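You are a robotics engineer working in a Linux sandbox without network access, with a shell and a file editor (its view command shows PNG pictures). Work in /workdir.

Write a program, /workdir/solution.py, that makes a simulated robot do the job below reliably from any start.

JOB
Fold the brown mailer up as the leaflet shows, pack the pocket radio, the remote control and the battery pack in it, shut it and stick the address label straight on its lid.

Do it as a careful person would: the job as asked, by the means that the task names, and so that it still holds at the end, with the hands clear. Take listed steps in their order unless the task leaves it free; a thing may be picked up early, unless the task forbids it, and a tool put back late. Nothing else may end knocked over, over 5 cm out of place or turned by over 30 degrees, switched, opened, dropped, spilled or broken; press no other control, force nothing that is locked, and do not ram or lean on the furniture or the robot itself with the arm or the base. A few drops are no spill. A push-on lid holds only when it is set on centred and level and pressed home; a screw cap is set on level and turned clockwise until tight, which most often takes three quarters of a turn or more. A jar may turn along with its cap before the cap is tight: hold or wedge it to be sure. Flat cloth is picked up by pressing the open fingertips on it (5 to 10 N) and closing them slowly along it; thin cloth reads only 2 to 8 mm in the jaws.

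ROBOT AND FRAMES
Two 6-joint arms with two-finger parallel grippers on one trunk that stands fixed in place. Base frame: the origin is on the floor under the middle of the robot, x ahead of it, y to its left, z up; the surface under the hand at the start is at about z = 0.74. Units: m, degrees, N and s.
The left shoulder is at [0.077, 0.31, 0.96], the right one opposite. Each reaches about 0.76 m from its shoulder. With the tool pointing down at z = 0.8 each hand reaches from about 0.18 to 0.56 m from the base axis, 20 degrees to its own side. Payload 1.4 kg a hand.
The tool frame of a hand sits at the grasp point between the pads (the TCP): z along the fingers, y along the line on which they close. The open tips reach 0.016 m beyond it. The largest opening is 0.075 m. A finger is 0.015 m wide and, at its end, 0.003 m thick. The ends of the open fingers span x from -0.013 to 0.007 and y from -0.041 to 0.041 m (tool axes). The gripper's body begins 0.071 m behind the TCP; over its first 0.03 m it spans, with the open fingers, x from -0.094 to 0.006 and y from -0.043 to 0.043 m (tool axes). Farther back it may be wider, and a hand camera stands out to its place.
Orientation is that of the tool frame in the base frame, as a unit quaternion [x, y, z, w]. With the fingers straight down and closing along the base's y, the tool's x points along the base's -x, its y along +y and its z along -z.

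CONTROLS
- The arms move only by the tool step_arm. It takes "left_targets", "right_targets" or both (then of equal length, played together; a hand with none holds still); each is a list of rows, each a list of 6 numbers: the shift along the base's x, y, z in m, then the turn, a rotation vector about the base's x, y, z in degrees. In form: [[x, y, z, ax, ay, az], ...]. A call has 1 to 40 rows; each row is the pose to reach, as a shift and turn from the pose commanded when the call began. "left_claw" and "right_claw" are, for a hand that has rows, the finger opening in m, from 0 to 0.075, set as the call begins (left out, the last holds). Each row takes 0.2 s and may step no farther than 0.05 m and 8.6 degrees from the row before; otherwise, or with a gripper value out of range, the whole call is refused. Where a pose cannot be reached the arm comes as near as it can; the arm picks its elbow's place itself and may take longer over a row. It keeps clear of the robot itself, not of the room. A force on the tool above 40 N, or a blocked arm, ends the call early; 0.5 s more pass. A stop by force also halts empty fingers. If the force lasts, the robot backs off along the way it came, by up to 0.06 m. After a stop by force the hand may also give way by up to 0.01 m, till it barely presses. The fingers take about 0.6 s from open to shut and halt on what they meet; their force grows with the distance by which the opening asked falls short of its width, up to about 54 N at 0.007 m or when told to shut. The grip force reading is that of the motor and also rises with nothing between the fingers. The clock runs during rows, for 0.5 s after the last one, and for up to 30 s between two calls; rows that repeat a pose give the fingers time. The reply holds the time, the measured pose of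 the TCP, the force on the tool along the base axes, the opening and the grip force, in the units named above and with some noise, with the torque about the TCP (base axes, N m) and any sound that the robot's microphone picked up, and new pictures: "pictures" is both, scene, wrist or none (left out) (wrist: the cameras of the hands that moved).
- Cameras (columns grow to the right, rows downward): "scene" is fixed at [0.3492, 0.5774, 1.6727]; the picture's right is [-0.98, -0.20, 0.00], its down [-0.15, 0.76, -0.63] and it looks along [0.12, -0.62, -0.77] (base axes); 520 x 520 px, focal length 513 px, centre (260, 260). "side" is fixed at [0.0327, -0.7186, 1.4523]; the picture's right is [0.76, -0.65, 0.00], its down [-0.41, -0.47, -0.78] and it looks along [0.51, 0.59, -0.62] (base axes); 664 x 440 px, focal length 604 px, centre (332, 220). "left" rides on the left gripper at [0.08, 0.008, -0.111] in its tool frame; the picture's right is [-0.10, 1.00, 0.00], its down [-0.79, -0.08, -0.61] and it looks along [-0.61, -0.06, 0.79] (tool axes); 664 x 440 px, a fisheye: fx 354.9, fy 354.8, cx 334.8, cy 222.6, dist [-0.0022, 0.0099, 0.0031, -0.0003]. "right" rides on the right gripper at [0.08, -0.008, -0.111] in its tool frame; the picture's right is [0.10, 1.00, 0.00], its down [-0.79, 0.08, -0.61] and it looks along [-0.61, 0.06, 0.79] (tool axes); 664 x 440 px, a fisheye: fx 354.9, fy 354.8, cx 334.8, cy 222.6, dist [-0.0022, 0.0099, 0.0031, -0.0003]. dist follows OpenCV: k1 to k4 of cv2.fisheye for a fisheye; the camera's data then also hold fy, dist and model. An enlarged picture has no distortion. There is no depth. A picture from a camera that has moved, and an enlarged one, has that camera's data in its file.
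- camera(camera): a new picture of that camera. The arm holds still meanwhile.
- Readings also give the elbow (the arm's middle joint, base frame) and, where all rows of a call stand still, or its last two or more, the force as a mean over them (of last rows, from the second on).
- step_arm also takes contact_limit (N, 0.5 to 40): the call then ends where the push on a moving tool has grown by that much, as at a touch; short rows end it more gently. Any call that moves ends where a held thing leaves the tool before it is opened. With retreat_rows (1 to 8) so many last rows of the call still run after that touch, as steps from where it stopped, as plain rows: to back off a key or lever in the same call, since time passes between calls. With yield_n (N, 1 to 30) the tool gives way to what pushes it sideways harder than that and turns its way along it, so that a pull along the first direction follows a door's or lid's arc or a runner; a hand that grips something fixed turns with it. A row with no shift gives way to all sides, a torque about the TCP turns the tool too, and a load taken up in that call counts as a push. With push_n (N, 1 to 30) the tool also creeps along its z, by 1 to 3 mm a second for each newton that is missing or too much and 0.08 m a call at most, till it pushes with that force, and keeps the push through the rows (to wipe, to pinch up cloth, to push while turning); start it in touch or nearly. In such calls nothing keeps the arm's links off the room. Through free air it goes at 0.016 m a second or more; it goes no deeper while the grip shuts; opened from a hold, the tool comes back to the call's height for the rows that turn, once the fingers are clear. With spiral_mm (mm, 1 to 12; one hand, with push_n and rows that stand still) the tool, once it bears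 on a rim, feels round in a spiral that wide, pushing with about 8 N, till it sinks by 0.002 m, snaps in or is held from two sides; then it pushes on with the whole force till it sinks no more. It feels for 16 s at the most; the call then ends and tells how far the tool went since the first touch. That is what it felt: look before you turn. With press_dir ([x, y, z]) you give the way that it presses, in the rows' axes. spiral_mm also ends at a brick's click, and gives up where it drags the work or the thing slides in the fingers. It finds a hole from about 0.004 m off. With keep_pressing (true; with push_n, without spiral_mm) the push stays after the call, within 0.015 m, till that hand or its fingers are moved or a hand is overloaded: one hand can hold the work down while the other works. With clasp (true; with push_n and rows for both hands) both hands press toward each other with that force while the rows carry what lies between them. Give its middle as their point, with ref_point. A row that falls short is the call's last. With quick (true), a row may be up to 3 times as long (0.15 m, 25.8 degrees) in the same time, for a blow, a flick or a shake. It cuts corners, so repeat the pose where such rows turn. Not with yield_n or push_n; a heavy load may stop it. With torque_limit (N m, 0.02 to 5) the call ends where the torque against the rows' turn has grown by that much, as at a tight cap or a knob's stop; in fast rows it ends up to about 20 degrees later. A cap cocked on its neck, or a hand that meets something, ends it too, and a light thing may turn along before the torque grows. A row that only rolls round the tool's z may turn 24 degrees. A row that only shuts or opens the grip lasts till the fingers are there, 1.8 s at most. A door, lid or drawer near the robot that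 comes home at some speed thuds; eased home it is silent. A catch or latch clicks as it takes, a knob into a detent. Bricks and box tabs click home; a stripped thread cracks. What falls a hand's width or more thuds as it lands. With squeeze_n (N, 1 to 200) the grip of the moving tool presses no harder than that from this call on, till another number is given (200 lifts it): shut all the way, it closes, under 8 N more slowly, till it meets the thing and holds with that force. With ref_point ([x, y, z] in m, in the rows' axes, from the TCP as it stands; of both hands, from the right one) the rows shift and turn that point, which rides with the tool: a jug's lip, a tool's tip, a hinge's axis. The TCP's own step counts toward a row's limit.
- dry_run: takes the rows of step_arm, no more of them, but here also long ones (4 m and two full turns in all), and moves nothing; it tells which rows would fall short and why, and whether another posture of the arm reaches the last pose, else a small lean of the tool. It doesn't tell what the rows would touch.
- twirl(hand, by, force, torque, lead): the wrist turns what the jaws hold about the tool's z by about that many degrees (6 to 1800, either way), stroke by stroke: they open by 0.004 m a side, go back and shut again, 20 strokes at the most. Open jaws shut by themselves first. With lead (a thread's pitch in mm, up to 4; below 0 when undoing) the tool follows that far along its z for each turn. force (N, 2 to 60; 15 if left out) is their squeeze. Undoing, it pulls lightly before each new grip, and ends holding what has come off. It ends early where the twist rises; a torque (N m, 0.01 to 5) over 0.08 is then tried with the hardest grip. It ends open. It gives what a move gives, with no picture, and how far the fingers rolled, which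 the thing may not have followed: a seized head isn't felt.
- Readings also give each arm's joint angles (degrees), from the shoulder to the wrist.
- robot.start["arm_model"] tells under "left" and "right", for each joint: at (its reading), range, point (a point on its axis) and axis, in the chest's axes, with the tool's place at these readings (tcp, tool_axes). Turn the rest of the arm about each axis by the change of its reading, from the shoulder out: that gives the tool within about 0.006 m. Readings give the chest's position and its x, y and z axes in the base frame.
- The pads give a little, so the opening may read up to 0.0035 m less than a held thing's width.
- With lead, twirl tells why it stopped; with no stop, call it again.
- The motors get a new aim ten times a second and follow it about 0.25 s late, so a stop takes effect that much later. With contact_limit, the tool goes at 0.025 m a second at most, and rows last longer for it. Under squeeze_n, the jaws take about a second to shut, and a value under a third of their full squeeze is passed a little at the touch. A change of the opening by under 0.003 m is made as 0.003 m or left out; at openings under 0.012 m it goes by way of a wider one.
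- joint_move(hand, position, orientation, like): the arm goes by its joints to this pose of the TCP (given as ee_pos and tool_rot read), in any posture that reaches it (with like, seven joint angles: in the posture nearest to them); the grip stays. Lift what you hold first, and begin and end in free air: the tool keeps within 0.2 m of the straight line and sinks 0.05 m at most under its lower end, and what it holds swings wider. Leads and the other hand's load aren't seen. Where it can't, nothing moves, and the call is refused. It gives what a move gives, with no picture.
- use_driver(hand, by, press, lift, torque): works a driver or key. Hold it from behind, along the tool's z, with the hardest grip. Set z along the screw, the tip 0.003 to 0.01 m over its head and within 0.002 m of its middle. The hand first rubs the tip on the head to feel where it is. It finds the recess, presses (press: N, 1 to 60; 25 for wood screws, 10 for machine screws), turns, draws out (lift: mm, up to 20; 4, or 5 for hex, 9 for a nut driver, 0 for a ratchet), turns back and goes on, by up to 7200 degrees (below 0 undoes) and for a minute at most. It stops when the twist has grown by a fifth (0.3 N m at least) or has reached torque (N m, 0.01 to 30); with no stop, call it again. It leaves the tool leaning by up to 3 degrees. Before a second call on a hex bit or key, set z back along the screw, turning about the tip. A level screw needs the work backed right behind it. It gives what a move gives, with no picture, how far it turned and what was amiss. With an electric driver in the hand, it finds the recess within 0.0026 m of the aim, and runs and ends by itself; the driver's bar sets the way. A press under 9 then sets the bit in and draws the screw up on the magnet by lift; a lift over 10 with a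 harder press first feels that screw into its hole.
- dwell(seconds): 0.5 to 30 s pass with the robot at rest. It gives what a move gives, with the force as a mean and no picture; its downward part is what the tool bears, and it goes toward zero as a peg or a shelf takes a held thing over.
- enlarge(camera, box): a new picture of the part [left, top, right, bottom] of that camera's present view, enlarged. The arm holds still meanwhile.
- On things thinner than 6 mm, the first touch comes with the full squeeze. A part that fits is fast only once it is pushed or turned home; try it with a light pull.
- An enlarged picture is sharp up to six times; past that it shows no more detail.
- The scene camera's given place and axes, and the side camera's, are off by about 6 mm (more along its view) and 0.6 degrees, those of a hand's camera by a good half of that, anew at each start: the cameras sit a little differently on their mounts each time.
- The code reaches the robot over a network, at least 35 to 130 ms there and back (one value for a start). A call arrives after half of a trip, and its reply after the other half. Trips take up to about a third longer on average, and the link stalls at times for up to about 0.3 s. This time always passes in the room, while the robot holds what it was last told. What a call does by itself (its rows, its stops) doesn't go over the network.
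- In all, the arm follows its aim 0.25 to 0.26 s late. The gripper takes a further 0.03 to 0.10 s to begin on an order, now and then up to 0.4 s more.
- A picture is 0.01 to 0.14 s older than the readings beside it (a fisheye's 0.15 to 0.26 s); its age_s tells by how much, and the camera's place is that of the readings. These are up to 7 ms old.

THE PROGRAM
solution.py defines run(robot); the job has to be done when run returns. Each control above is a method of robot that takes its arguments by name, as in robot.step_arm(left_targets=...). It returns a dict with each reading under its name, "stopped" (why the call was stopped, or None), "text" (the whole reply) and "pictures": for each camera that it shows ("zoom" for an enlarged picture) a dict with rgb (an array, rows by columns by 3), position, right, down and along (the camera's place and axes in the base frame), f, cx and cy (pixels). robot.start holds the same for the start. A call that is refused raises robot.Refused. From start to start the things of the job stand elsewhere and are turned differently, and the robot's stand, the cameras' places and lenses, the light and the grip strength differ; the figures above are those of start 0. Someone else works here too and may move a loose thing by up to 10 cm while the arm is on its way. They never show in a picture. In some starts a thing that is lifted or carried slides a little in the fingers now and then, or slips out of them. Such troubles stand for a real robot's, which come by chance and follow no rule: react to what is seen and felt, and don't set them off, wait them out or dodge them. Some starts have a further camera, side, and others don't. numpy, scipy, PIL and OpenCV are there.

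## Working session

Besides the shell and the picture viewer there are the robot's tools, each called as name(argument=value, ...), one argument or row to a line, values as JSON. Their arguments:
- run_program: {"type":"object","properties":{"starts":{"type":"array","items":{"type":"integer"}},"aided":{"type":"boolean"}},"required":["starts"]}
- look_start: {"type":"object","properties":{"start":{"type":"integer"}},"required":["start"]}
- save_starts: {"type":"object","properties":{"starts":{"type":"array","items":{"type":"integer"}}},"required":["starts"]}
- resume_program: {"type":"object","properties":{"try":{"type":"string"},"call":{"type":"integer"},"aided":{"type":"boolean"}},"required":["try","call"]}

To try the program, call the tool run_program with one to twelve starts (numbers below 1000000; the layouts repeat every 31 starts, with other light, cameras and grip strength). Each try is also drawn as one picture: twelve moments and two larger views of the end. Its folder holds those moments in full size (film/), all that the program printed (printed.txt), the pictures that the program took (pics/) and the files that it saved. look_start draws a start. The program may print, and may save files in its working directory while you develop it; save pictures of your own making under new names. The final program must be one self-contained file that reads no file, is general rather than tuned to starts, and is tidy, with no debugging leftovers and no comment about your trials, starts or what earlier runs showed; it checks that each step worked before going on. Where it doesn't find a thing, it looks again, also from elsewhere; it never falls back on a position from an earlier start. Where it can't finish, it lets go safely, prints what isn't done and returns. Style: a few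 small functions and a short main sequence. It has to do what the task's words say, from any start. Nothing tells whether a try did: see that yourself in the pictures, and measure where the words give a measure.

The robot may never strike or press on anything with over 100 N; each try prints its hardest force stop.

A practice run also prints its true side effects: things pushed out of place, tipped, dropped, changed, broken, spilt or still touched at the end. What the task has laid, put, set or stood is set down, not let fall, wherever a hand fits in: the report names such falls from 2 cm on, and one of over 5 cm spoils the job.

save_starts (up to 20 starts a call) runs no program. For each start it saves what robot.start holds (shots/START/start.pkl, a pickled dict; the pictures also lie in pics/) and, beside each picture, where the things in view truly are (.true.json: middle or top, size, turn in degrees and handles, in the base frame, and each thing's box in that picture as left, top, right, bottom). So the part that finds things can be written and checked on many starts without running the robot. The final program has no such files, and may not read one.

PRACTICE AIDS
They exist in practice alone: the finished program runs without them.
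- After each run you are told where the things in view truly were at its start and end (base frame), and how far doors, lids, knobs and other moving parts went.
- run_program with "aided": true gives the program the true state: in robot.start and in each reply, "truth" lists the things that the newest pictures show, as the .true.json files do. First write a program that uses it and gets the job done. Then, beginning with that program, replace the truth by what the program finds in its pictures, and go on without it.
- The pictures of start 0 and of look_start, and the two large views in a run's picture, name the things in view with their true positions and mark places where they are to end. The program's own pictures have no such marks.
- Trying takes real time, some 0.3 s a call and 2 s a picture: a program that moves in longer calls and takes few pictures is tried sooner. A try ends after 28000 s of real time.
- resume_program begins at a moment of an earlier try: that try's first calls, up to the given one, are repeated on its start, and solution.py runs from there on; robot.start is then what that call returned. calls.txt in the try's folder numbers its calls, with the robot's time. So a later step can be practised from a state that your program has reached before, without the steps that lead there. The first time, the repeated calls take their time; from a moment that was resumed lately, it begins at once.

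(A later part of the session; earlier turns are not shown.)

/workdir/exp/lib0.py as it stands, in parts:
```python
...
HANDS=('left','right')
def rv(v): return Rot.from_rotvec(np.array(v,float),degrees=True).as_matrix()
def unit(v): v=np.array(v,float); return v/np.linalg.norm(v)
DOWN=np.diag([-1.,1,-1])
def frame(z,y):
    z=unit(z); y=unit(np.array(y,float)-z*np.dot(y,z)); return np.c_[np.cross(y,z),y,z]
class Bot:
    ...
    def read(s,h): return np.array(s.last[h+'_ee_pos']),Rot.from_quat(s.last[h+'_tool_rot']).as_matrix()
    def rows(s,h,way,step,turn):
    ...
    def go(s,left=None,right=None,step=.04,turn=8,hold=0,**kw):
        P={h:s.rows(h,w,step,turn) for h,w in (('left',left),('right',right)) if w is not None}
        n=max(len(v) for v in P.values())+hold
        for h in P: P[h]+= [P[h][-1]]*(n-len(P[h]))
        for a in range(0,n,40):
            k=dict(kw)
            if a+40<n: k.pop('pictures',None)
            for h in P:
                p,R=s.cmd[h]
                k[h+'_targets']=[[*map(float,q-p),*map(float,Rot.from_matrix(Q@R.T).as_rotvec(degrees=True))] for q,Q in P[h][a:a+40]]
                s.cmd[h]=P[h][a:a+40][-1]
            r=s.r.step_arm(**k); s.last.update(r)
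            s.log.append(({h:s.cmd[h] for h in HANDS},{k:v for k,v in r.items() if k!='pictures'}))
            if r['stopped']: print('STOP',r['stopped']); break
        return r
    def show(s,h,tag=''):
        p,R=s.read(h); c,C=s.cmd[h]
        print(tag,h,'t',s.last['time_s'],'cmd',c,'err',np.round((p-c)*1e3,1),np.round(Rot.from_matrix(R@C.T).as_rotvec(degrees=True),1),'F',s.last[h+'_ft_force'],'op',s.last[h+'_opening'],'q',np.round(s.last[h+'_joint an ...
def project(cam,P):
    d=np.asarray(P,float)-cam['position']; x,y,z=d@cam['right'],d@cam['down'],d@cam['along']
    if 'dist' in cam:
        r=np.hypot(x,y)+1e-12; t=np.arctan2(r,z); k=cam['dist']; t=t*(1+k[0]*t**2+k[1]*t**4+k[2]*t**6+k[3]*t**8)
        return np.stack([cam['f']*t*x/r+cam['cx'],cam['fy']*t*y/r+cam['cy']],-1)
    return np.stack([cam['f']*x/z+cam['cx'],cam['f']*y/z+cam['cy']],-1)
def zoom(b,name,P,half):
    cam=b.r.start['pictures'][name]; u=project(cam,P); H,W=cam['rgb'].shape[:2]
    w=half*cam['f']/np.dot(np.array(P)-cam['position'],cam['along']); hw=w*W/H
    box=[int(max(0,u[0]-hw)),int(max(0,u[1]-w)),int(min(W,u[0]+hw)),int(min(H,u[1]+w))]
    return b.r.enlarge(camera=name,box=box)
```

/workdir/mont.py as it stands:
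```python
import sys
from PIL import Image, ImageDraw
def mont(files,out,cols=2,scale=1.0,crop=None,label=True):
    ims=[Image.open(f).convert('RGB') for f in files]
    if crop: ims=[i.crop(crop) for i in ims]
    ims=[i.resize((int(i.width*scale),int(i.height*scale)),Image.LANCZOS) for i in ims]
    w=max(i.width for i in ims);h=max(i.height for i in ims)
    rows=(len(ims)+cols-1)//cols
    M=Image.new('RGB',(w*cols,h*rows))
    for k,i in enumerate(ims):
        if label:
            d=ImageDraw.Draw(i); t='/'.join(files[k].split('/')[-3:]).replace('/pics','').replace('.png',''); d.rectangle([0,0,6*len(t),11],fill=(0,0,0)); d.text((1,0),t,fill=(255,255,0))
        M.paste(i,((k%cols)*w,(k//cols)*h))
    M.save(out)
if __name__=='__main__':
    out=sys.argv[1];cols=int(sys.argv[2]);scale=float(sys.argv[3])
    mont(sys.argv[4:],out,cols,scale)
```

View /workdir/v/a.png

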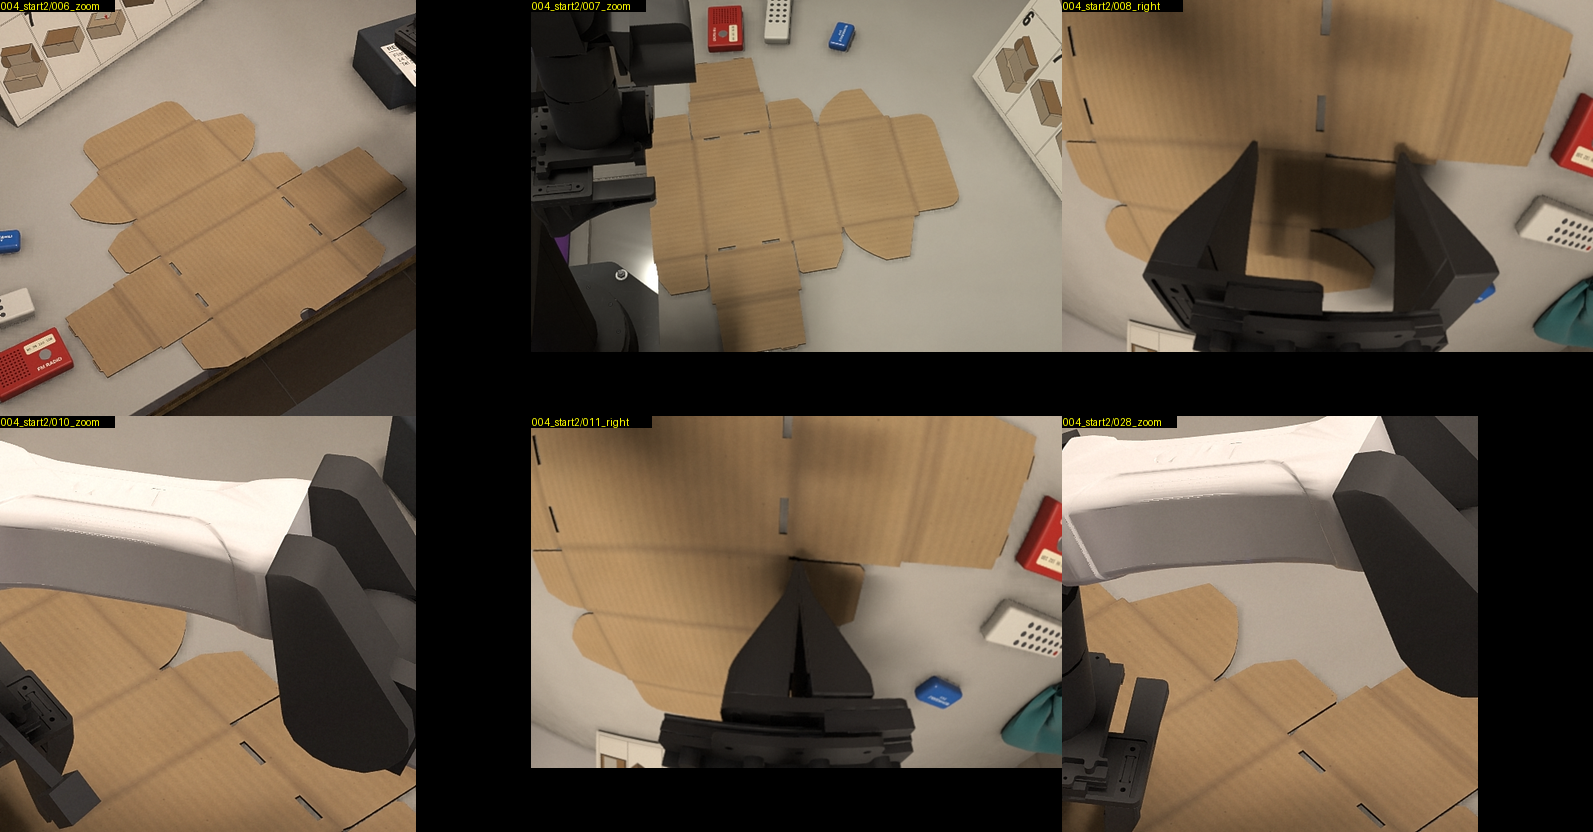

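```bash
cd /workdir; cat > rect.py <<'E'
import sys,json; sys.path.insert(0,'exp')
from lib0 import *
def load(f):
    c={k:(np.array(v) if isinstance(v,list) else v) for k,v in json.load(open(f.replace('.png','.json'))).items()}
    c['rgb']=cv2.imread(f)[...,::-1].copy(); return c
if __name__=='__main__':
    cam=load('runs/003_start0/pics/006_zoom.png')
    # slot/crease landmarks give the homography
    c=np.array([.453,-.14,.7425]); M=rv([0,0,-129])
    S=2.4
    X,Y=np.meshgrid(np.arange(-260,260,1/S),np.arange(310,-140,-1/S))
    u=project(cam,c+np.stack([X,Y,0*X],-1)/1000@M.T).astype('float32')
    im=cv2.remap(cam['rgb'],u[...,0]-.5,u[...,1]-.5,cv2.INTER_CUBIC)
    cv2.imwrite('v/r0.png',im[...,::-1])
E
python3 rect.py; ls runs/004_start2/pics/00[2-7]*.json >/dev/null; cat runs/004_start2/pics/002_zoom.json
```

```text
{"position": [-0.1148, 0.2852, 1.6466], "right": [-0.5492, -0.8357, 0.0], "down": [-0.6098, 0.4008, -0.6838], "along": [0.5714, -0.3756, -0.7297], "f": 2138.6, "cx": -34.0, "cy": 80.5, "age_s": 0.065}
```

View /workdir/v/r0.png

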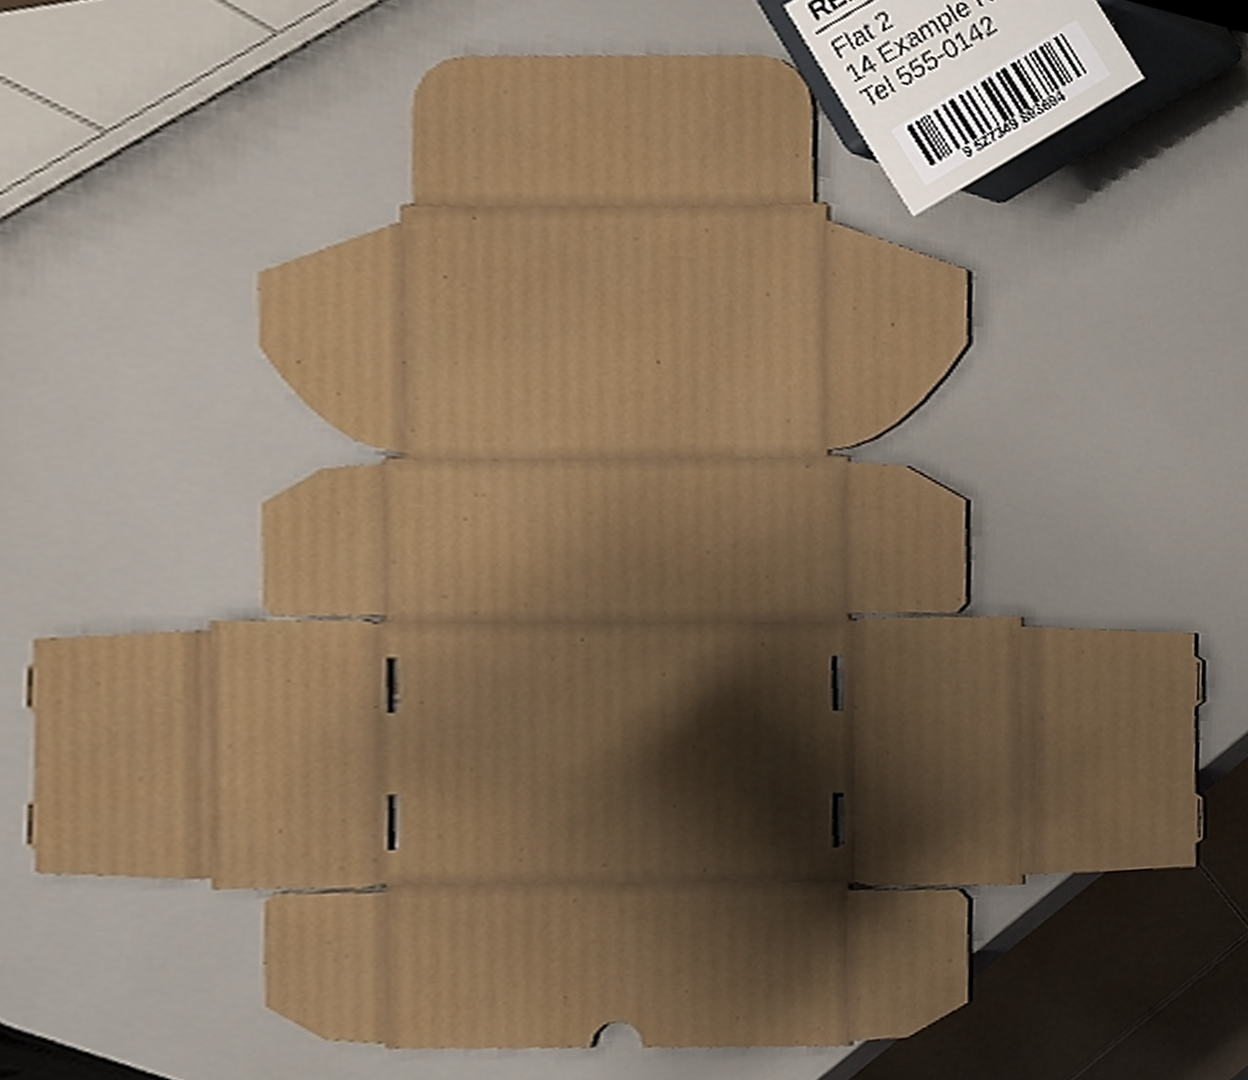

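```bash
cd /workdir; cat >> exp/lib0.py <<'E'
LIM=np.array([[-148,173],[-88,118],[2,175],[-88,88],[2,178],[-118,118.]])
def ik(h,p,R):
    """joint angles (6) for a tool pose; nan where out of reach"""
    sg=1 if h=='right' else -1
    W=np.array(p)+R@[-.0444,0,-.1662]-[.06,-sg*.3,.96]
    az=np.arctan2(W[1],W[0]); e=np.array([np.cos(az),np.sin(az),0]); n=np.array([-e[1],e[0],0]); z=R[:,2]
    pitch=np.arctan2(z@e,z[2])%(2*np.pi); d=np.array([np.sin(pitch),np.cos(pitch)])
    a,c=np.array([W@e-.02,W[2]])-.0739*d
    L=np.hypot(a,c); k=(L*L-.264**2-.2522**2)/(2*.264*.2522)
    if abs(k)>1: return np.full(6,np.nan)
    el=np.arccos(k); q2=np.arctan2(a,c)-np.arctan2(.2522*np.sin(el),.264+.2522*k)
    q2,q3=np.degrees(q2),np.degrees(el)+13.76
    a5=-np.cos(pitch)*e+np.sin(pitch)*np.array([0,0,1.]); y0=np.cross(a5,z)
    return np.array([sg*np.degrees(az),q2,q3,np.degrees(pitch)-q2-q3,90+-sg*np.degrees(np.arcsin(z@n)),sg*np.degrees(np.arctan2(-R[:,1]@np.cross(z,y0),R[:,1]@y0))*-1])
def margin(h,p,R):
    q=ik(h,p,R)
    return -99 if np.isnan(q[0]) else min(np.min(q-LIM[:,0]),np.min(LIM[:,1]-q),q[2]-20)
E
cat > t.py <<'E'
import sys; sys.path.insert(0,'exp')
from lib0 import *
for s in [0,1,5]:
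    st=pickle.load(open(f'shots/{s}/start.pkl','rb'))
    for h in HANDS:
        print(h,np.round(ik(h,st[h+'_ee_pos'],Rot.from_quat(st[h+'_tool_rot']).as_matrix()),1),st[h+'_joint angles'], st['arm_model'][h]['point'][0])
for c,r in pickle.load(open('runs/004_start2/log.pkl','rb'))[3::2]:
    h='right';print(h,np.round(ik(h,r[h+'_ee_pos'],Rot.from_quat(r[h+'_tool_rot']).as_matrix()),1),r[h+'_joint angles'])
E
python3 t.py
```

```text
left [-30.5   6.1 103.6  70.2  90.6 -30.1] [-30.5, 5.9, 0.0, 103.7, 70.2, 90.6, -30.2] [0.06, 0.3, -0.0409]
right [26.4  8.4 87.1 84.1 89.7 26.5] [26.4, 8.4, 0.0, 87.1, 84.1, 89.6, 26.5] [0.06, -0.3, -0.0409]
left [  9.6   4.7 105.1  70.2  89.7   9.7] [9.6, 4.6, 0.0, 105.2, 70.2, 89.6, 9.6] [0.06, 0.3, -0.0409]
right [45.  18.8 88.  73.1 89.5 44.6] [45.0, 18.6, 0.0, 88.1, 73.1, 89.5, 44.7] [0.06, -0.3, -0.0409]
left [-37.2   4.2  91.7  83.8  90.5 -37.1] [-37.3, 4.1, 0.0, 91.7, 83.9, 90.5, -37.2] [0.06, 0.3, -0.0409]
right [31.5 16.3 85.3 78.  89.6 31.3] [31.5, 16.2, 0.0, 85.4, 78.0, 89.5, 31.3] [0.06, -0.3, -0.0409]
right [37.9 81.9 20.8 77.  89.8 -6.6] [37.9, 81.2, 0.0, 22.4, 76.3, 89.8, -6.7]
right [ 41.1  72.   37.7  71.6  89.7 -48.5] [41.1, 71.7, 0.0, 38.3, 71.2, 89.7, -48.5]
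right [32.7 62.4 56.3 61.6 90.1 77.4] [32.8, 62.4, 0.0, 56.3, 61.6, 90.1, 77.4]
```

```bash
cd /workdir; python3 - <<'E'
s=open('exp/lib0.py').read()
s=s.replace("""        n=max(len(v) for v in P.values())+hold
""","""        for h in P:
            for q,Q in P[h]:
                if margin(h,q,Q)<1: raise RuntimeError(f'reach {h} {q} {ik(h,q,Q)}')
        n=max(len(v) for v in P.values())+hold
""")
s=s.replace("""            if r['stopped']: print""","""            for k in r:
                if 'reach' in k or 'sound' in k or 'hear' in k: print('  !',k,r[k])
            if r['stopped']: print""")
open('exp/lib0.py','w').write(s)
E
cat > exp/e2.py <<'E'
def run(robot):
    b=Bot(robot)
    c=np.array([.453,-.14,.741])
    for h,poses in (('right',[([.45,-.14,.88],0,0),([.40,-.2,.82],0,0),([.45,-.14,.82],-60,0),([.45,-.14,.82],60,0),([.45,-.1,.82],0,-30),([.40,-.05,.86],40,-20)]),
                    ('left',[([.42,-.03,.88],0,0),([.35,-.1,.82],0,0),([.40,-.05,.82],-60,0),([.45,-.1,.82],-40,-30)])):
        for p,yaw,pitch in poses:
            R=rv([0,0,yaw])@rv([0,pitch,0])@DOWN
            b.go(**{h:[(p,R)]},hold=2); b.show(h)
            robot.camera(camera=h)
        if h=='right': b.go(right=[([.35,-.35,.92],DOWN)])
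    b.go(left=[([.3,.35,.92],DOWN)])
    cam=robot.start['pictures']['side']
    p=np.array([.45,-.25,.95]); v=unit(p-cam['position']); z=unit(np.cross(v,[0,0,1])); 
    for op in (.075,0):
      for y in (v,np.cross(z,v)):
        R=frame(z,y)
        if margin('right',p,R)<1: R=frame(z,-y)
        r=b.go(right=[(p,R)],hold=4,right_claw=op); b.show('right')
        zoom(b,'side',p-z*.09,.1)
    pickle.dump(b.log,open('log.pkl','wb'))
E
cat > t.py <<'E'
import sys; sys.path.insert(0,'exp')
from lib0 import *
cp=np.array([0.0327, -0.7186, 1.4523])
p=np.array([.45,-.25,.95]); v=unit(p-cp); z=unit(np.cross(v,[0,0,1])); 
print(z)
for y in (v,-v,np.cross(z,v),-np.cross(z,v)): print(ik('right',p,frame(z,y)))
for h,poses in (('right',[([.45,-.14,.88],0,0),([.40,-.2,.82],0,0),([.45,-.14,.82],-60,0),([.45,-.14,.82],60,0),([.45,-.1,.82],0,-30),([.40,-.05,.86],40,-20)]),
                    ('left',[([.42,-.03,.88],0,0),([.35,-.1,.82],0,0),([.40,-.05,.82],-60,0),([.45,-.1,.82],-40,-30)])):
        for p,yaw,pitch in poses:
            print(ik(h,p,rv([0,0,yaw])@rv([0,pitch,0])@DOWN))
E
python3 t.py
```

```text
[ 0.7468 -0.665   0.    ]
[ 32.5159  24.8968 137.2624 -72.1593 164.2018 -38.6776]
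[ 29.4686  38.6263 149.3313 -97.9576 161.1544 141.3224]
[ 29.0076  18.8229 151.9271 -80.75   160.6935  51.3224]
[  32.8296   40.2155  135.1711  -85.3866  164.5155 -128.6776]
[20.22   46.546  62.0979 71.3561 90.     20.22  ]
[14.582  35.3722 95.5591 49.0687 90.     14.582 ]
[16.4296 41.983  84.1861 53.831  90.     76.4296]
[ 25.7082  48.2384  72.9965  58.7651  90.     -34.2918]
[ 30.076   30.3505 105.9284  17.1736 104.5115  26.6353]
[36.1904 28.6214 96.2691 35.1502 88.6979 -3.5804]
[nan nan nan nan nan nan]
[50.1044 70.958  29.6272 79.4147 90.     50.1044]
[nan nan nan nan nan nan]
[46.2215 54.052  64.5859 31.5085 93.1062  5.3933]
```

```bash
cd /workdir; cat > exp/e2.py <<'E'
def run(robot):
    b=Bot(robot)
    c=np.array([.453,-.14,.741])
    for h,poses in (('right',[([.45,-.14,.88],0,0),([.40,-.2,.82],0,0),([.45,-.14,.82],-60,0),([.45,-.14,.82],60,0),([.45,-.1,.82],0,-30),([.40,-.05,.86],40,-20)]),
                    ('left',[([.42,-.03,.88],-40,-20),([.35,-.1,.82],0,0),([.40,-.05,.82],-90,-30),([.45,-.1,.82],-40,-30)])):
        for p,yaw,pitch in poses:
            R=rv([0,0,yaw])@rv([0,pitch,0])@DOWN
            b.go(**{h:[(p,R)]},hold=2); b.show(h)
            robot.camera(camera=h)
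        if h=='right': b.go(right=[([.35,-.35,.92],DOWN)])
    b.go(left=[([.3,.35,.92],DOWN)])
    cam=robot.start['pictures']['side']
    p=np.array([.55,-.33,.95]); v=unit(p-cam['position']); z=unit(np.cross(v,[0,0,1])); 
    for op in (.075,0):
      for y in (v,np.cross(z,v)):
        R=frame(z,y)
        if margin('right',p,R)<1: R=frame(z,-y)
        r=b.go(right=[(p,R)],hold=4,right_claw=op); b.show('right')
        zoom(b,'side',p-z*.09,.1)
    pickle.dump(b.log,open('log.pkl','wb'))
E
cat exp/lib0.py exp/e2.py > solution.py
```

```text
(no output)
```

run_program(
  starts=[0],
)

```text
start 0: the program ran to its end; ended at 48 s after 30 calls; force stops 0; side effects: none; picture: runs/005_start0/film.png
truly, at the start (base frame, m): brown mailer middle [0.453, -0.14, 0.741], turned -129.0 degrees; pocket radio middle [0.407, 0.209, 0.748], turned -94.0 degrees; brown mailer inside top [0.456, -0.143, 0.743], turned -129.0 degrees; remote control middle [0.486, 0.251, 0.748], turned -89.0 degrees; battery pack middle [0.594, 0.232, 0.748], turned -75.0 degrees; address label middle [0.534, -0.466, 0.815], turned -98.0 degrees; brown mailer right front ear middle [0.311, -0.179, 0.741], turned to -0.0 degrees (shut 90.0, open 0.0); brown mailer right outer wall middle [0.37, -0.244, 0.741], turned to -0.0 degrees (shut 90.0, open 0.0); brown mailer right wall top middle [0.346, -0.273, 0.741], turned to -0.0 degrees (shut 90.0, open 0.0); brown mailer front wall middle [0.384, -0.085, 0.741], turned to 0.0 degrees (shut 90.0, open 0.0); brown mailer right inner wall middle [0.323, -0.301, 0.741], turned to 0.0 degrees (shut 90.0, open 0.0); brown mailer right back ear middle [0.446, -0.287, 0.741], turned to 0.0 degrees (shut 90.0, open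 0.0); brown mailer back wall middle [0.521, -0.195, 0.741], turned to -0.0 degrees (shut 90.0, open 0.0); brown mailer left front ear middle [0.459, 0.007, 0.741], turned to -0.0 degrees (shut 90.0, open 0.0); brown mailer left outer wall middle [0.535, -0.037, 0.741], turned to -0.0 degrees (shut 90.0, open 0.0); brown mailer right lid wing middle [0.518, -0.337, 0.741], turned to 0.0 degrees (shut 90.0, open 0.0)
truly, at the end (base frame, m): brown mailer middle [0.453, -0.14, 0.741], turned -129.0 degrees; pocket radio middle [0.407, 0.209, 0.748], turned -94.0 degrees; brown mailer inside top [0.456, -0.143, 0.743], turned -129.0 degrees; remote control middle [0.486, 0.251, 0.748], turned -89.0 degrees; battery pack middle [0.594, 0.232, 0.748], turned -75.0 degrees; address label middle [0.534, -0.466, 0.815], turned -98.0 degrees; brown mailer right lid wing middle [0.518, -0.337, 0.741], turned to 0.0 degrees (shut 90.0, open 0.0); brown mailer lid middle [0.589, -0.249, 0.741], turned to -0.0 degrees (shut 90.0, open 0.0); brown mailer tuck flap middle [0.653, -0.301, 0.741], turned to -0.0 degrees (shut 90.0, open 0.0); label feeder middle [0.571, -0.471, 0.777], turned -98.0 degrees; brown mailer right back ear middle [0.446, -0.287, 0.741], turned to 0.0 degrees (shut 90.0, open 0.0); brown mailer back wall middle [0.521, -0.195, 0.741], turned to -0.0 degrees (shut 90.0, open 0.0); brown mailer left lid wing middle [0.659, -0.162, 0.741], turned to 0.0 degrees (shut 90.0, open 0.0); brown mailer right outer wall middle [0.37, -0.244, 0.741], turned to -0.0 degrees (shut 90.0, open 0.0); brown mailer left back ear middle [0.594, -0.102, 0.741], turned to 0.0 degrees (shut 90.0, open 0.0); brown mailer right wall top middle [0.346, -0.273, 0.741], turned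 to -0.0 degrees (shut 90.0, open 0.0)
truly, parts that move: brown mailer right front ear turns from 90 (shut) to 0 (open) degrees: -0 at the start, -0 to -0 on the way, -0 at the end; brown mailer right outer wall turns from 90 (shut) to 0 (open) degrees: -0 at the start, -0 to -0 on the way, -0 at the end; brown mailer right wall top turns from 90 (shut) to 0 (open) degrees: -0 at the start, -0 to -0 on the way, -0 at the end; brown mailer front wall turns from 90 (shut) to 0 (open) degrees: 0 at the start, 0 to 0 on the way, 0 at the end; brown mailer right inner wall turns from 90 (shut) to 0 (open) degrees: 0 at the start, 0 to 0 on the way, 0 at the end; brown mailer right back ear turns from 90 (shut) to 0 (open) degrees: 0 at the start, 0 to 0 on the way, 0 at the end; brown mailer back wall turns from 90 (shut) to 0 (open) degrees: -0 at the start, -0 to -0 on the way, -0 at the end; brown mailer left front ear turns from 90 (shut) to 0 (open) degrees: -0 at the start, -0 to -0 on the way, -0 at the end
 right t 2.2 cmd [ 0.45 -0.14  0.88] err [-1.3  2.   1.8] [ 0.3 -0.7 -0.2] F [-4.2, -0.8, 0.5] op 0.075 q [20 45  0 64 70 90 21]
 right t 3.8 cmd [ 0.4  -0.2   0.82] err [-1.7  1.1 -3.1] [-0.1  0.7 -0.2] F [2.3, 1.4, -0.5] op 0.075 q [15 36  0 96 49 90 15]
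 right t 6.5 cmd [ 0.45 -0.14  0.82] err [ 0.  -1.6  2.9] [ 0.3 -0.3  0.1] F [-3.5, -1.6, 0.2] op 0.075 q [16 41  0 85 54 90 76]
 right t 10.5 cmd [ 0.45 -0.14  0.82] err [-2.  -1.9 -6.8] [-0.4  1.1 -0.8] F [2.4, 0.9, -1.1] op 0.075 q [ 25  49   0  73  59  90 -34]
 right t 13.3 cmd [ 0.45 -0.1   0.82] err [-0.9 -1.6 -5.1] [-0.4  0.9  0.1] F [1.6, 1.2, -0.9] op 0.075 q [ 30  31   0 106  18 104  26]
 right t 15.6 cmd [ 0.4  -0.05  0.86] err [ 0.1 -3.3 -4. ] [-0.3  0.4 -0.6] F [0.4, -0.8, -0.3] op 0.075 q [36 29  0 97 35 89 -3]
 left t 21.4 cmd [ 0.42 -0.03  0.88] err [-1.1  2.6  4.3] [-0.5 -0.3  0.3] F [-2.4, 3.4, -0.5] op 0.075 q [42 41  0 71 48 91  3]
 left t 23.6 cmd [ 0.35 -0.1   0.82] err [3.4 0.5 1.2] [-0.  -0.5 -0.3] F [3.1, -3.2, 0.0] op 0.075 q [50 72  0 28 80 90 50]
 left t 27.0 cmd [ 0.4  -0.05  0.82] err [-1.6  0.1 -6.5] [0.7 0.5 0.2] F [2.9, -2.7, 0.1] op 0.075 q [ 42  43   0  84  32  69 -44]
 left t 29.4 cmd [ 0.45 -0.1   0.82] err [2.3 0.  4.4] [-0.8 -0.6 -0.1] F [1.2, 0.1, 1.1] op 0.075 q [46 53  0 66 30 93  5]
 right t 36.5 cmd [ 0.55 -0.33  0.95] err [ 0.1 -2.2  2.7] [ 0.2 -0.2  0.1] F [-1.9, -1.0, 0.9] op 0.075 q [ 16  37   0 113 -60 159 -38]
 right t 40.3 cmd [ 0.55 -0.33  0.95] err [1.1 2.2 1.2] [-0.  -0.2 -0. ] F [0.7, -0.4, 0.6] op 0.075 q [ 13  31   0 128 -70 156  52]
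 right t 44.1 cmd [ 0.55 -0.33  0.95] err [-0.5 -2.3  3.1] [ 0.3 -0.5  0.2] F [-2.1, -0.5, 1.3] op 0.0 q [ 16  37   0 113 -61 159 -38]
 right t 47.9 cmd [ 0.55 -0.33  0.95] err [ 0.6  1.1 -1.4] [-0.4  0.7 -0.1] F [2.4, 1.1, -0.7] op 0.0 q [ 13  31   0 128 -69 156  52]
```

```bash
cd /workdir; d=runs/005_start0/pics; ls $d | grep zoom.png; python3 mont.py v/a.png 2 1 $d/*zoom.png; cat $d/011_zoom.json
```

```text
029_zoom.png
032_zoom.png
034_zoom.png
037_zoom.pngcat: runs/005_start0/pics/011_zoom.json: No such file or directory
```

View /workdir/v/a.png

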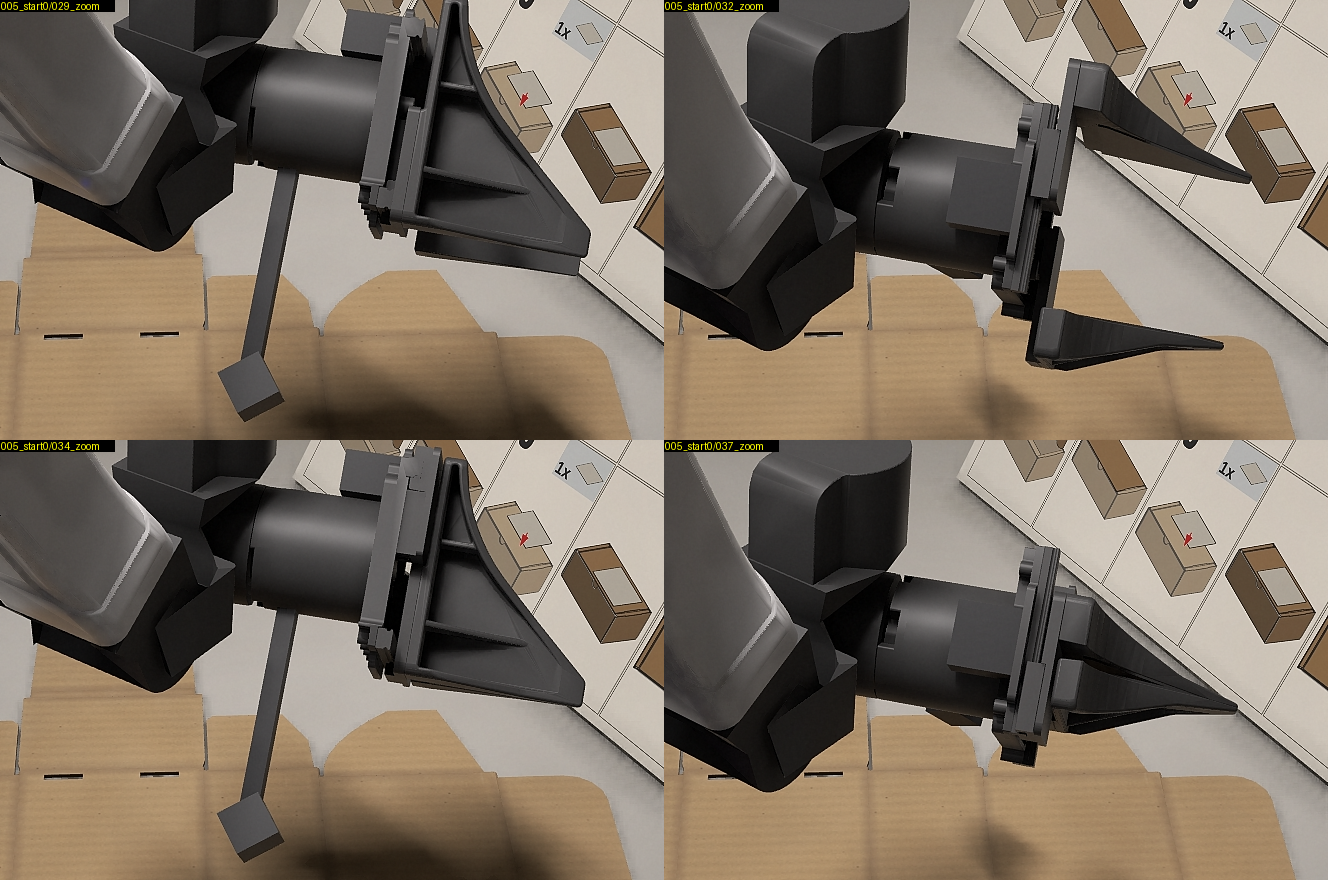

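```bash
cd /workdir; cat > t.py <<'E'
from rect import *
L=pickle.load(open('runs/005_start0/log.pkl','rb'))
out=[]
for f,k,ax in (('034',-2,0),('037',-1,1)):
    cam=load(f'runs/005_start0/pics/{f}_zoom.png'); r=L[k][1]
    p=np.array(r['right_ee_pos']); R=Rot.from_quat(r['right_tool_rot']).as_matrix()
    S=3.2
    Z,A=np.meshgrid(np.arange(-200,40,1/S),np.arange(-120,110,1/S))
    P=p+(Z[...,None]*R[:,2]+A[...,None]*R[:,ax])/1000
    u=project(cam,P).astype('float32')
    im=cv2.remap(cam['rgb'],u[...,0]-.5,u[...,1]-.5,cv2.INTER_CUBIC)
    im=(255*(im/255.)**.7).astype('uint8')
    for z in range(-200,40,20): cv2.line(im,(int((z+200)*S),0),(int((z+200)*S),2000),(0,255,0) if z else (255,0,0),1); cv2.putText(im,str(z),(int((z+200)*S),12),0,.4,(255,255,0))
    for a in range(-120,110,20): cv2.line(im,(0,int((a+120)*S)),(2000,int((a+120)*S)),(0,255,0) if a else (255,0,0),1); cv2.putText(im,str(a),(0,int((a+120)*S)),0,.4,(255,255,0))
    out.append(im)
cv2.imwrite('v/a.png',np.hstack(out)[...,::-1])
E
python3 t.py
```

```text
(no output)
```

View /workdir/v/a.png

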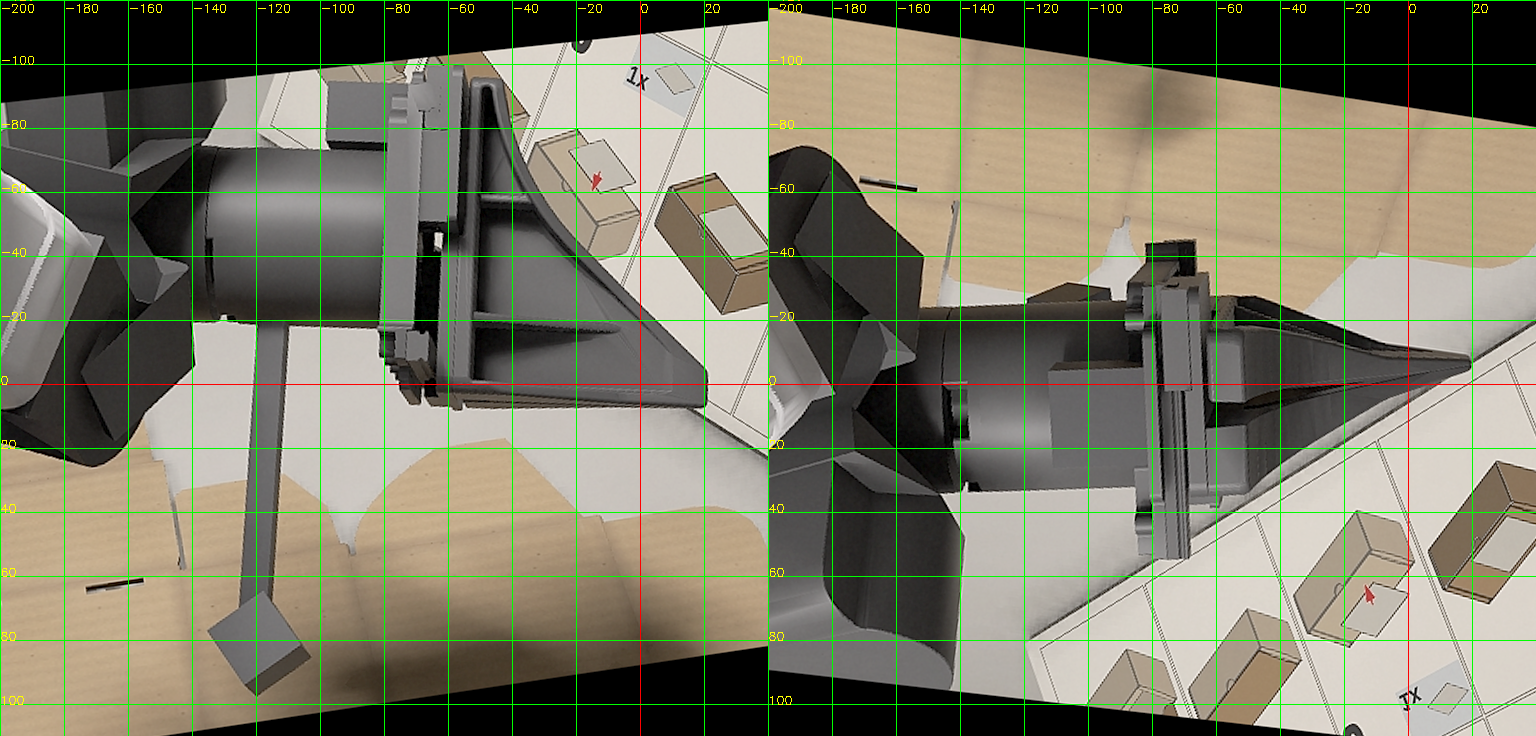

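```bash
cd /workdir
cat > exp/model.py <<'E'
def _mirror(P): return [(-x,y) for x,y in P[::-1]]
_ear=[(95,57),(142,57.5),(145,60),(145,104),(120,119),(95,120)]
_right={
 'fear':('front',(95,0),(0,-1),[(x,-y) for x,y in _ear[::-1]]),
 'bear':('back',(95,0),(0,-1),_ear),
 'outer':('base',(98.3,0),(0,-1),[(98.3,-55),(166.3,-55),(166.3,55),(98.3,55)]),
 'top':('outer',(166.3,0),(0,-1),[(166.3,-51.5),(173.1,-51.5),(173.1,51.5),(166.3,51.5)]),
 'inner':('top',(173.1,0),(0,-1),[(173.1,-51.5),(240,-48.5),(240,48.5),(173.1,51.5)]),
 'wing':('lid',(87.3,0),(0,-1),[(87.3,125),(104,128.5),(120,138),(135,151.5),(147,168),(147,199),(87.3,219.5)])}
PANELS={
 'base':(None,(0,0),(1,0),[(-98.3,-54),(98.3,-54),(98.3,54),(-98.3,54)]),
 'front':('base',(0,-54),(-1,0),[(-95,-121.5),(-10,-121.5),(-7,-114.5),(0,-111.5),(7,-114.5),(10,-121.5),(95,-121.5),(95,-54),(-95,-54)]),
 'back':('base',(0,54),(1,0),[(-95,54),(95,54),(95,122.2),(-95,122.2)]),
 'lid':('back',(0,122.2),(1,0),[(-87.3,122.2),(87.3,122.2),(87.3,227.4),(-87.3,227.4)]),
 'flap':('lid',(0,227.4),(1,0),[(-83,227.4),(83,227.4),(83,271),(80.5,280),(74,286.5),(65,289),(-65,289),(-74,286.5),(-80.5,280),(-83,271)])}
for _n,(_p,(_x,_y),(_a,_b),_P) in _right.items():
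    PANELS[_n+'R']=(_p if _p in PANELS else _p+'R',(_x,_y),(_a,_b),_P)
    PANELS[_n+'L']=(_p if _p in PANELS else _p+'L',(-_x,_y),(_a,-_b),_mirror(_P))
def panel_frames(ang):
    F={}
    for n,(par,pt,ax,_) in PANELS.items():
        R=rv(np.array([*ax,0])*ang.get(n,0)); c=np.array([*pt,0])/1000
        P,t=F[par] if par else (np.eye(3),np.zeros(3))
        F[n]=(P@R,t+P@(c-R@c))
    return F
def flat_outline(step=5):
    pts=[];nrm=[]
    polys=[np.array(v[3],np.float32) for v in PANELS.values()]
    for P in polys:
        for a,b in zip(P,np.roll(P,-1,0)):
            L=np.linalg.norm(b-a); t=(b-a)/L; n=np.array([t[1],-t[0]]); k=max(1,int(L/step))
            for i in range(k):
                p=a+(b-a)*(i+.5)/k
                if all(cv2.pointPolygonTest(Q,tuple(map(float,p+n*d)),False)<0 for Q in polys for d in (2,7)): pts.append([*p,1.3]); nrm.append([*n,0])
    return np.array(pts)/1000,np.array(nrm)
def brownness(rgb):
    f=cv2.GaussianBlur(rgb.astype(np.float32),(0,0),1.)
    return (f[...,0]-f[...,2])/(f.sum(-1)+30),f.mean(-1)
def sample(im,u):
    return cv2.remap(im,(u[...,0]-.5).astype(np.float32),(u[...,1]-.5).astype(np.float32),cv2.INTER_LINEAR,borderMode=cv2.BORDER_REPLICATE)
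def fit_flat(cam,M,c,sig=(.08,.08,.08,.02,.02,.02),ranges=(40,25,15,8,5,3,3),piv=None):
    from scipy.optimize import least_squares
    P,N=flat_outline(); B,V=brownness(cam['rgb']); H,W=B.shape
    P=P@M.T+c; N=N@M.T; piv=c if piv is None else piv
    mv=lambda x,Q:(Q-piv)@Rot.from_rotvec(x[:3]).as_matrix().T+piv+x[3:]
    x=np.zeros(6)
    for k in ranges:
        u=project(cam,mv(x,P)); n=project(cam,mv(x,P+N*.001))-u
        t=project(cam,mv(x,P+np.cross(N,M[:,2])*.001))-u; t/=np.linalg.norm(t,axis=1)[:,None]
        n-=t*(n*t).sum(1)[:,None]; n/=np.linalg.norm(n,axis=1)[:,None]
        s=np.arange(-k-3,k+3.1,.5); U=u[:,None]+s[None,:,None]*n[:,None]
        b=sample(B,U); v=sample(V,U)
        g=b[:,:-12]-b[:,12:]; g2=b[:,4:-8]-b[:,8:-4]
        dark=np.minimum(v[:,:-12],v[:,12:])<.45*np.median(v)
        sc=np.where(dark|(g<.04),0,g+g2); j=np.argmax(sc*(1-.3*np.abs(s[6:-6])/k),1); d=s[6:-6][j]
        e=u+d[:,None]*n
        ok=(sc[np.arange(len(j)),j]>.06)&(e[:,0]>3)&(e[:,0]<W-3)&(e[:,1]>3)&(e[:,1]<H-3)
        f=lambda x:np.r_[((project(cam,mv(x,P[ok]))-e[ok])*n[ok]).sum(1),x/sig*.5]
        x=least_squares(f,x,loss='cauchy',f_scale=max(.7,k/5),x_scale=sig).x
    res=f(x)[:-6]
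    return x,mv(x,P),ok,res
E
cat > t.py <<'E'
from rect import *
exec(open('exp/model.py').read())
import glob
L=pickle.load(open('runs/005_start0/log.pkl','rb'))
fs=sorted(f for f in glob.glob('runs/005_start0/pics/*.png') if ('left' in f or 'right' in f) and '000' not in f[-15:])
ks=[0,1,2,3,4,5,7,8,9,10]
c=np.array([.453,-.14,.7413]); M=rv([0,0,-129])
out=[]
for f,k in zip(fs,ks):
    cam=load(f); h='left' if 'left' in f else 'right'; r=L[k][1]
    p=np.array(r[h+'_ee_pos']); R=Rot.from_quat(r[h+'_tool_rot']).as_matrix()
    x,P,ok,res=fit_flat(cam,M,c,piv=p)
    print(f[-13:],'true-read rot(base)',np.round(-np.degrees(x[:3]),1),'rot(tool)',np.round(-R.T@np.degrees(x[:3]),1),'pos',np.round(-x[3:]*1e3,1),'tool',np.round(-R.T@x[3:]*1e3,1),ok.sum(),np.round(np.median(abs(res)),2),np.round(r[h+'_joint angles']))
    im=cam['rgb'].copy()
    for u,o in zip(project(cam,P),ok): cv2.circle(im,(int(u[0]),int(u[1])),1,(0,255,0) if o else (255,0,0),-1)
    out.append(im)
cv2.imwrite('v/a.png',np.vstack([np.hstack(out[0:2]),np.hstack(out[6:8])])[...,::-1])
E
python3 t.py
```

```text
002_right.png true-read rot(base) [-3.6  4.4  1.7] rot(tool) [ 3.6  4.4 -1.7] pos [-0.1 -9.2  0.3] tool [ 0.  -9.2 -0.3] 204 0.03 [20. 45.  0. 64. 70. 90. 21.]
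004_right.png true-read rot(base) [-2.9  4.8  1.7] rot(tool) [ 2.9  4.8 -1.7] pos [ 0.8 -8.2  1.2] tool [-0.9 -8.2 -1.2] 168 0.02 [15. 36.  0. 96. 49. 90. 15.]
007_right.png true-read rot(base) [-3.2  4.7  1.4] rot(tool) [ 5.7 -0.4 -1.4] pos [-1.5 -8.5 -2. ] tool [-6.6 -5.6  2. ] 164 0.03 [16. 41.  0. 85. 54. 90. 76.]
009_right.png true-read rot(base) [-3.7  4.4  1.5] rot(tool) [-1.9  5.5 -1.5] pos [  6.7 -12.7   0.2] tool [  7.5 -12.2  -0.3] 88 0.01 [ 25.  49.   0.  73.  59.  90. -34.]
012_right.png true-read rot(base) [-5.   4.5  0.8] rot(tool) [ 3.9  4.6 -3.2] pos [  5.  -15.1 -11.1] tool [  1.1 -15.1  12.2] 203 0.01 [ 30.  31.   0. 106.  18. 104.  26.]
014_right.png true-read rot(base) [-5.4  4.   1.2] rot(tool) [ 1.1  6.5 -1.7] pos [  9.  -17.   -7.9] tool [  6.3 -18.8   6.2] 144 0.01 [36. 29.  0. 97. 35. 89. -3.]
/018_left.png true-read rot(base) [-3.1 -1.4 -1.5] rot(tool) [ 1.9 -3.   0.9] pos [-8.5 -5.3  4.4] tool [ 1.4 -9.6 -5.2] 276 0.02 [42. 41.  0. 71. 48. 91.  3.]
/020_left.png true-read rot(base) [-4.8 -1.7 -1. ] rot(tool) [ 4.8 -1.8  1. ] pos [ -2.  -12.8  10.7] tool [  1.9 -12.8 -10.7] 200 0.01 [50. 72.  0. 28. 80. 90. 50.]
/023_left.png true-read rot(base) [-3.4 -1.6 -1.3] rot(tool) [-0.7 -3.4  2. ] pos [-6.6 -3.3  5.7] tool [-5.6 -6.6 -3.3] 183 0.01 [ 42.  43.   0.  84.  32.  69. -44.]
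/025_left.png true-read rot(base) [-2.8 -1.2 -1.9] rot(tool) [ 2.2 -2.7  1. ] pos [-7.6 -3.   4.5] tool [ 1.  -7.2 -5.8] 237 0.02 [46. 53.  0. 66. 30. 93.  5.]
```

View /workdir/v/a.png

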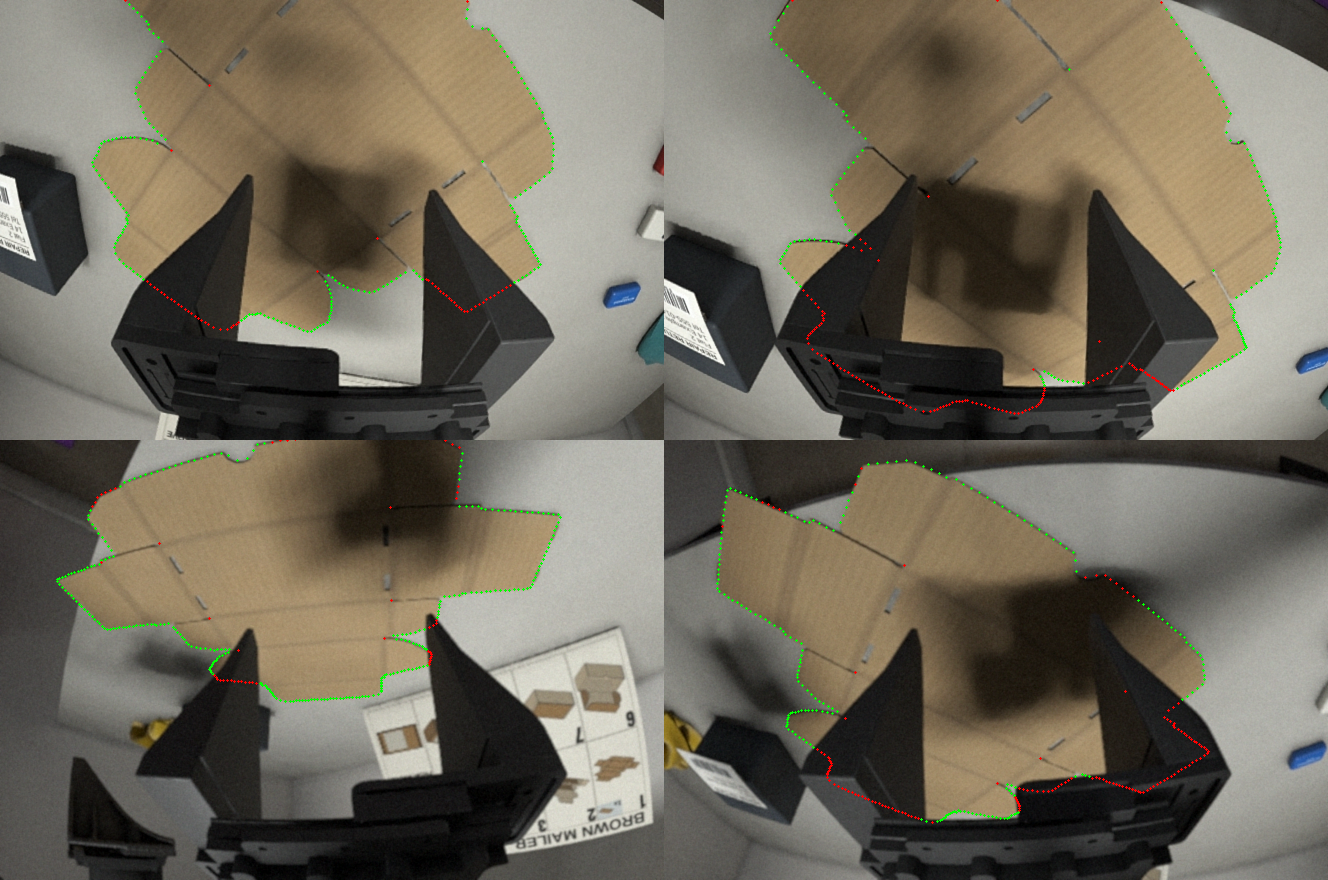

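```bash
cd /workdir; cat > exp/e3.py <<'E'
def run(robot):
    b=Bot(robot); rng=np.random.default_rng(1); D=[]
    b.go(left=[([.3,.35,.95],DOWN)],right=[([.3,-.35,.95],DOWN)])
    c=np.array([.38,-.06,0])
    for h in HANDS:
        sg=1 if h=='right' else -1; n=0
        while n<26:
            p=c+[rng.uniform(-.08,.12),rng.uniform(-.13,.13),rng.uniform(.81,.92)]
            R=rv([0,0,sg*rng.uniform(-40,110)])@rv([0,-rng.uniform(0,55),0])@DOWN@rv([0,0,rng.uniform(-70,70)])
            if min((p+R@np.array(x))[2] for x in [(-.1,.05,-.06),(-.1,-.05,-.06),(.09,0,-.11)])<.8: continue
            if min(margin(h,*x) for x in b.rows(h,[(p,R)],.04,8))<4: continue
            n+=1
            r=b.go(**{h:[(p,R)]},hold=2,pictures='wrist',**{h+'_claw':[.075,.04,0][n%3]})
            D.append((h,b.cmd[h],{k:v for k,v in r.items() if k!='pictures'},r['pictures'][h]))
        b.go(**{h:[([.3,-sg*.35,.95],DOWN)]})
    pickle.dump(D,open('D.pkl','wb'))
E
cat exp/lib0.py exp/e3.py > solution.py
```

```text
(no output)
```

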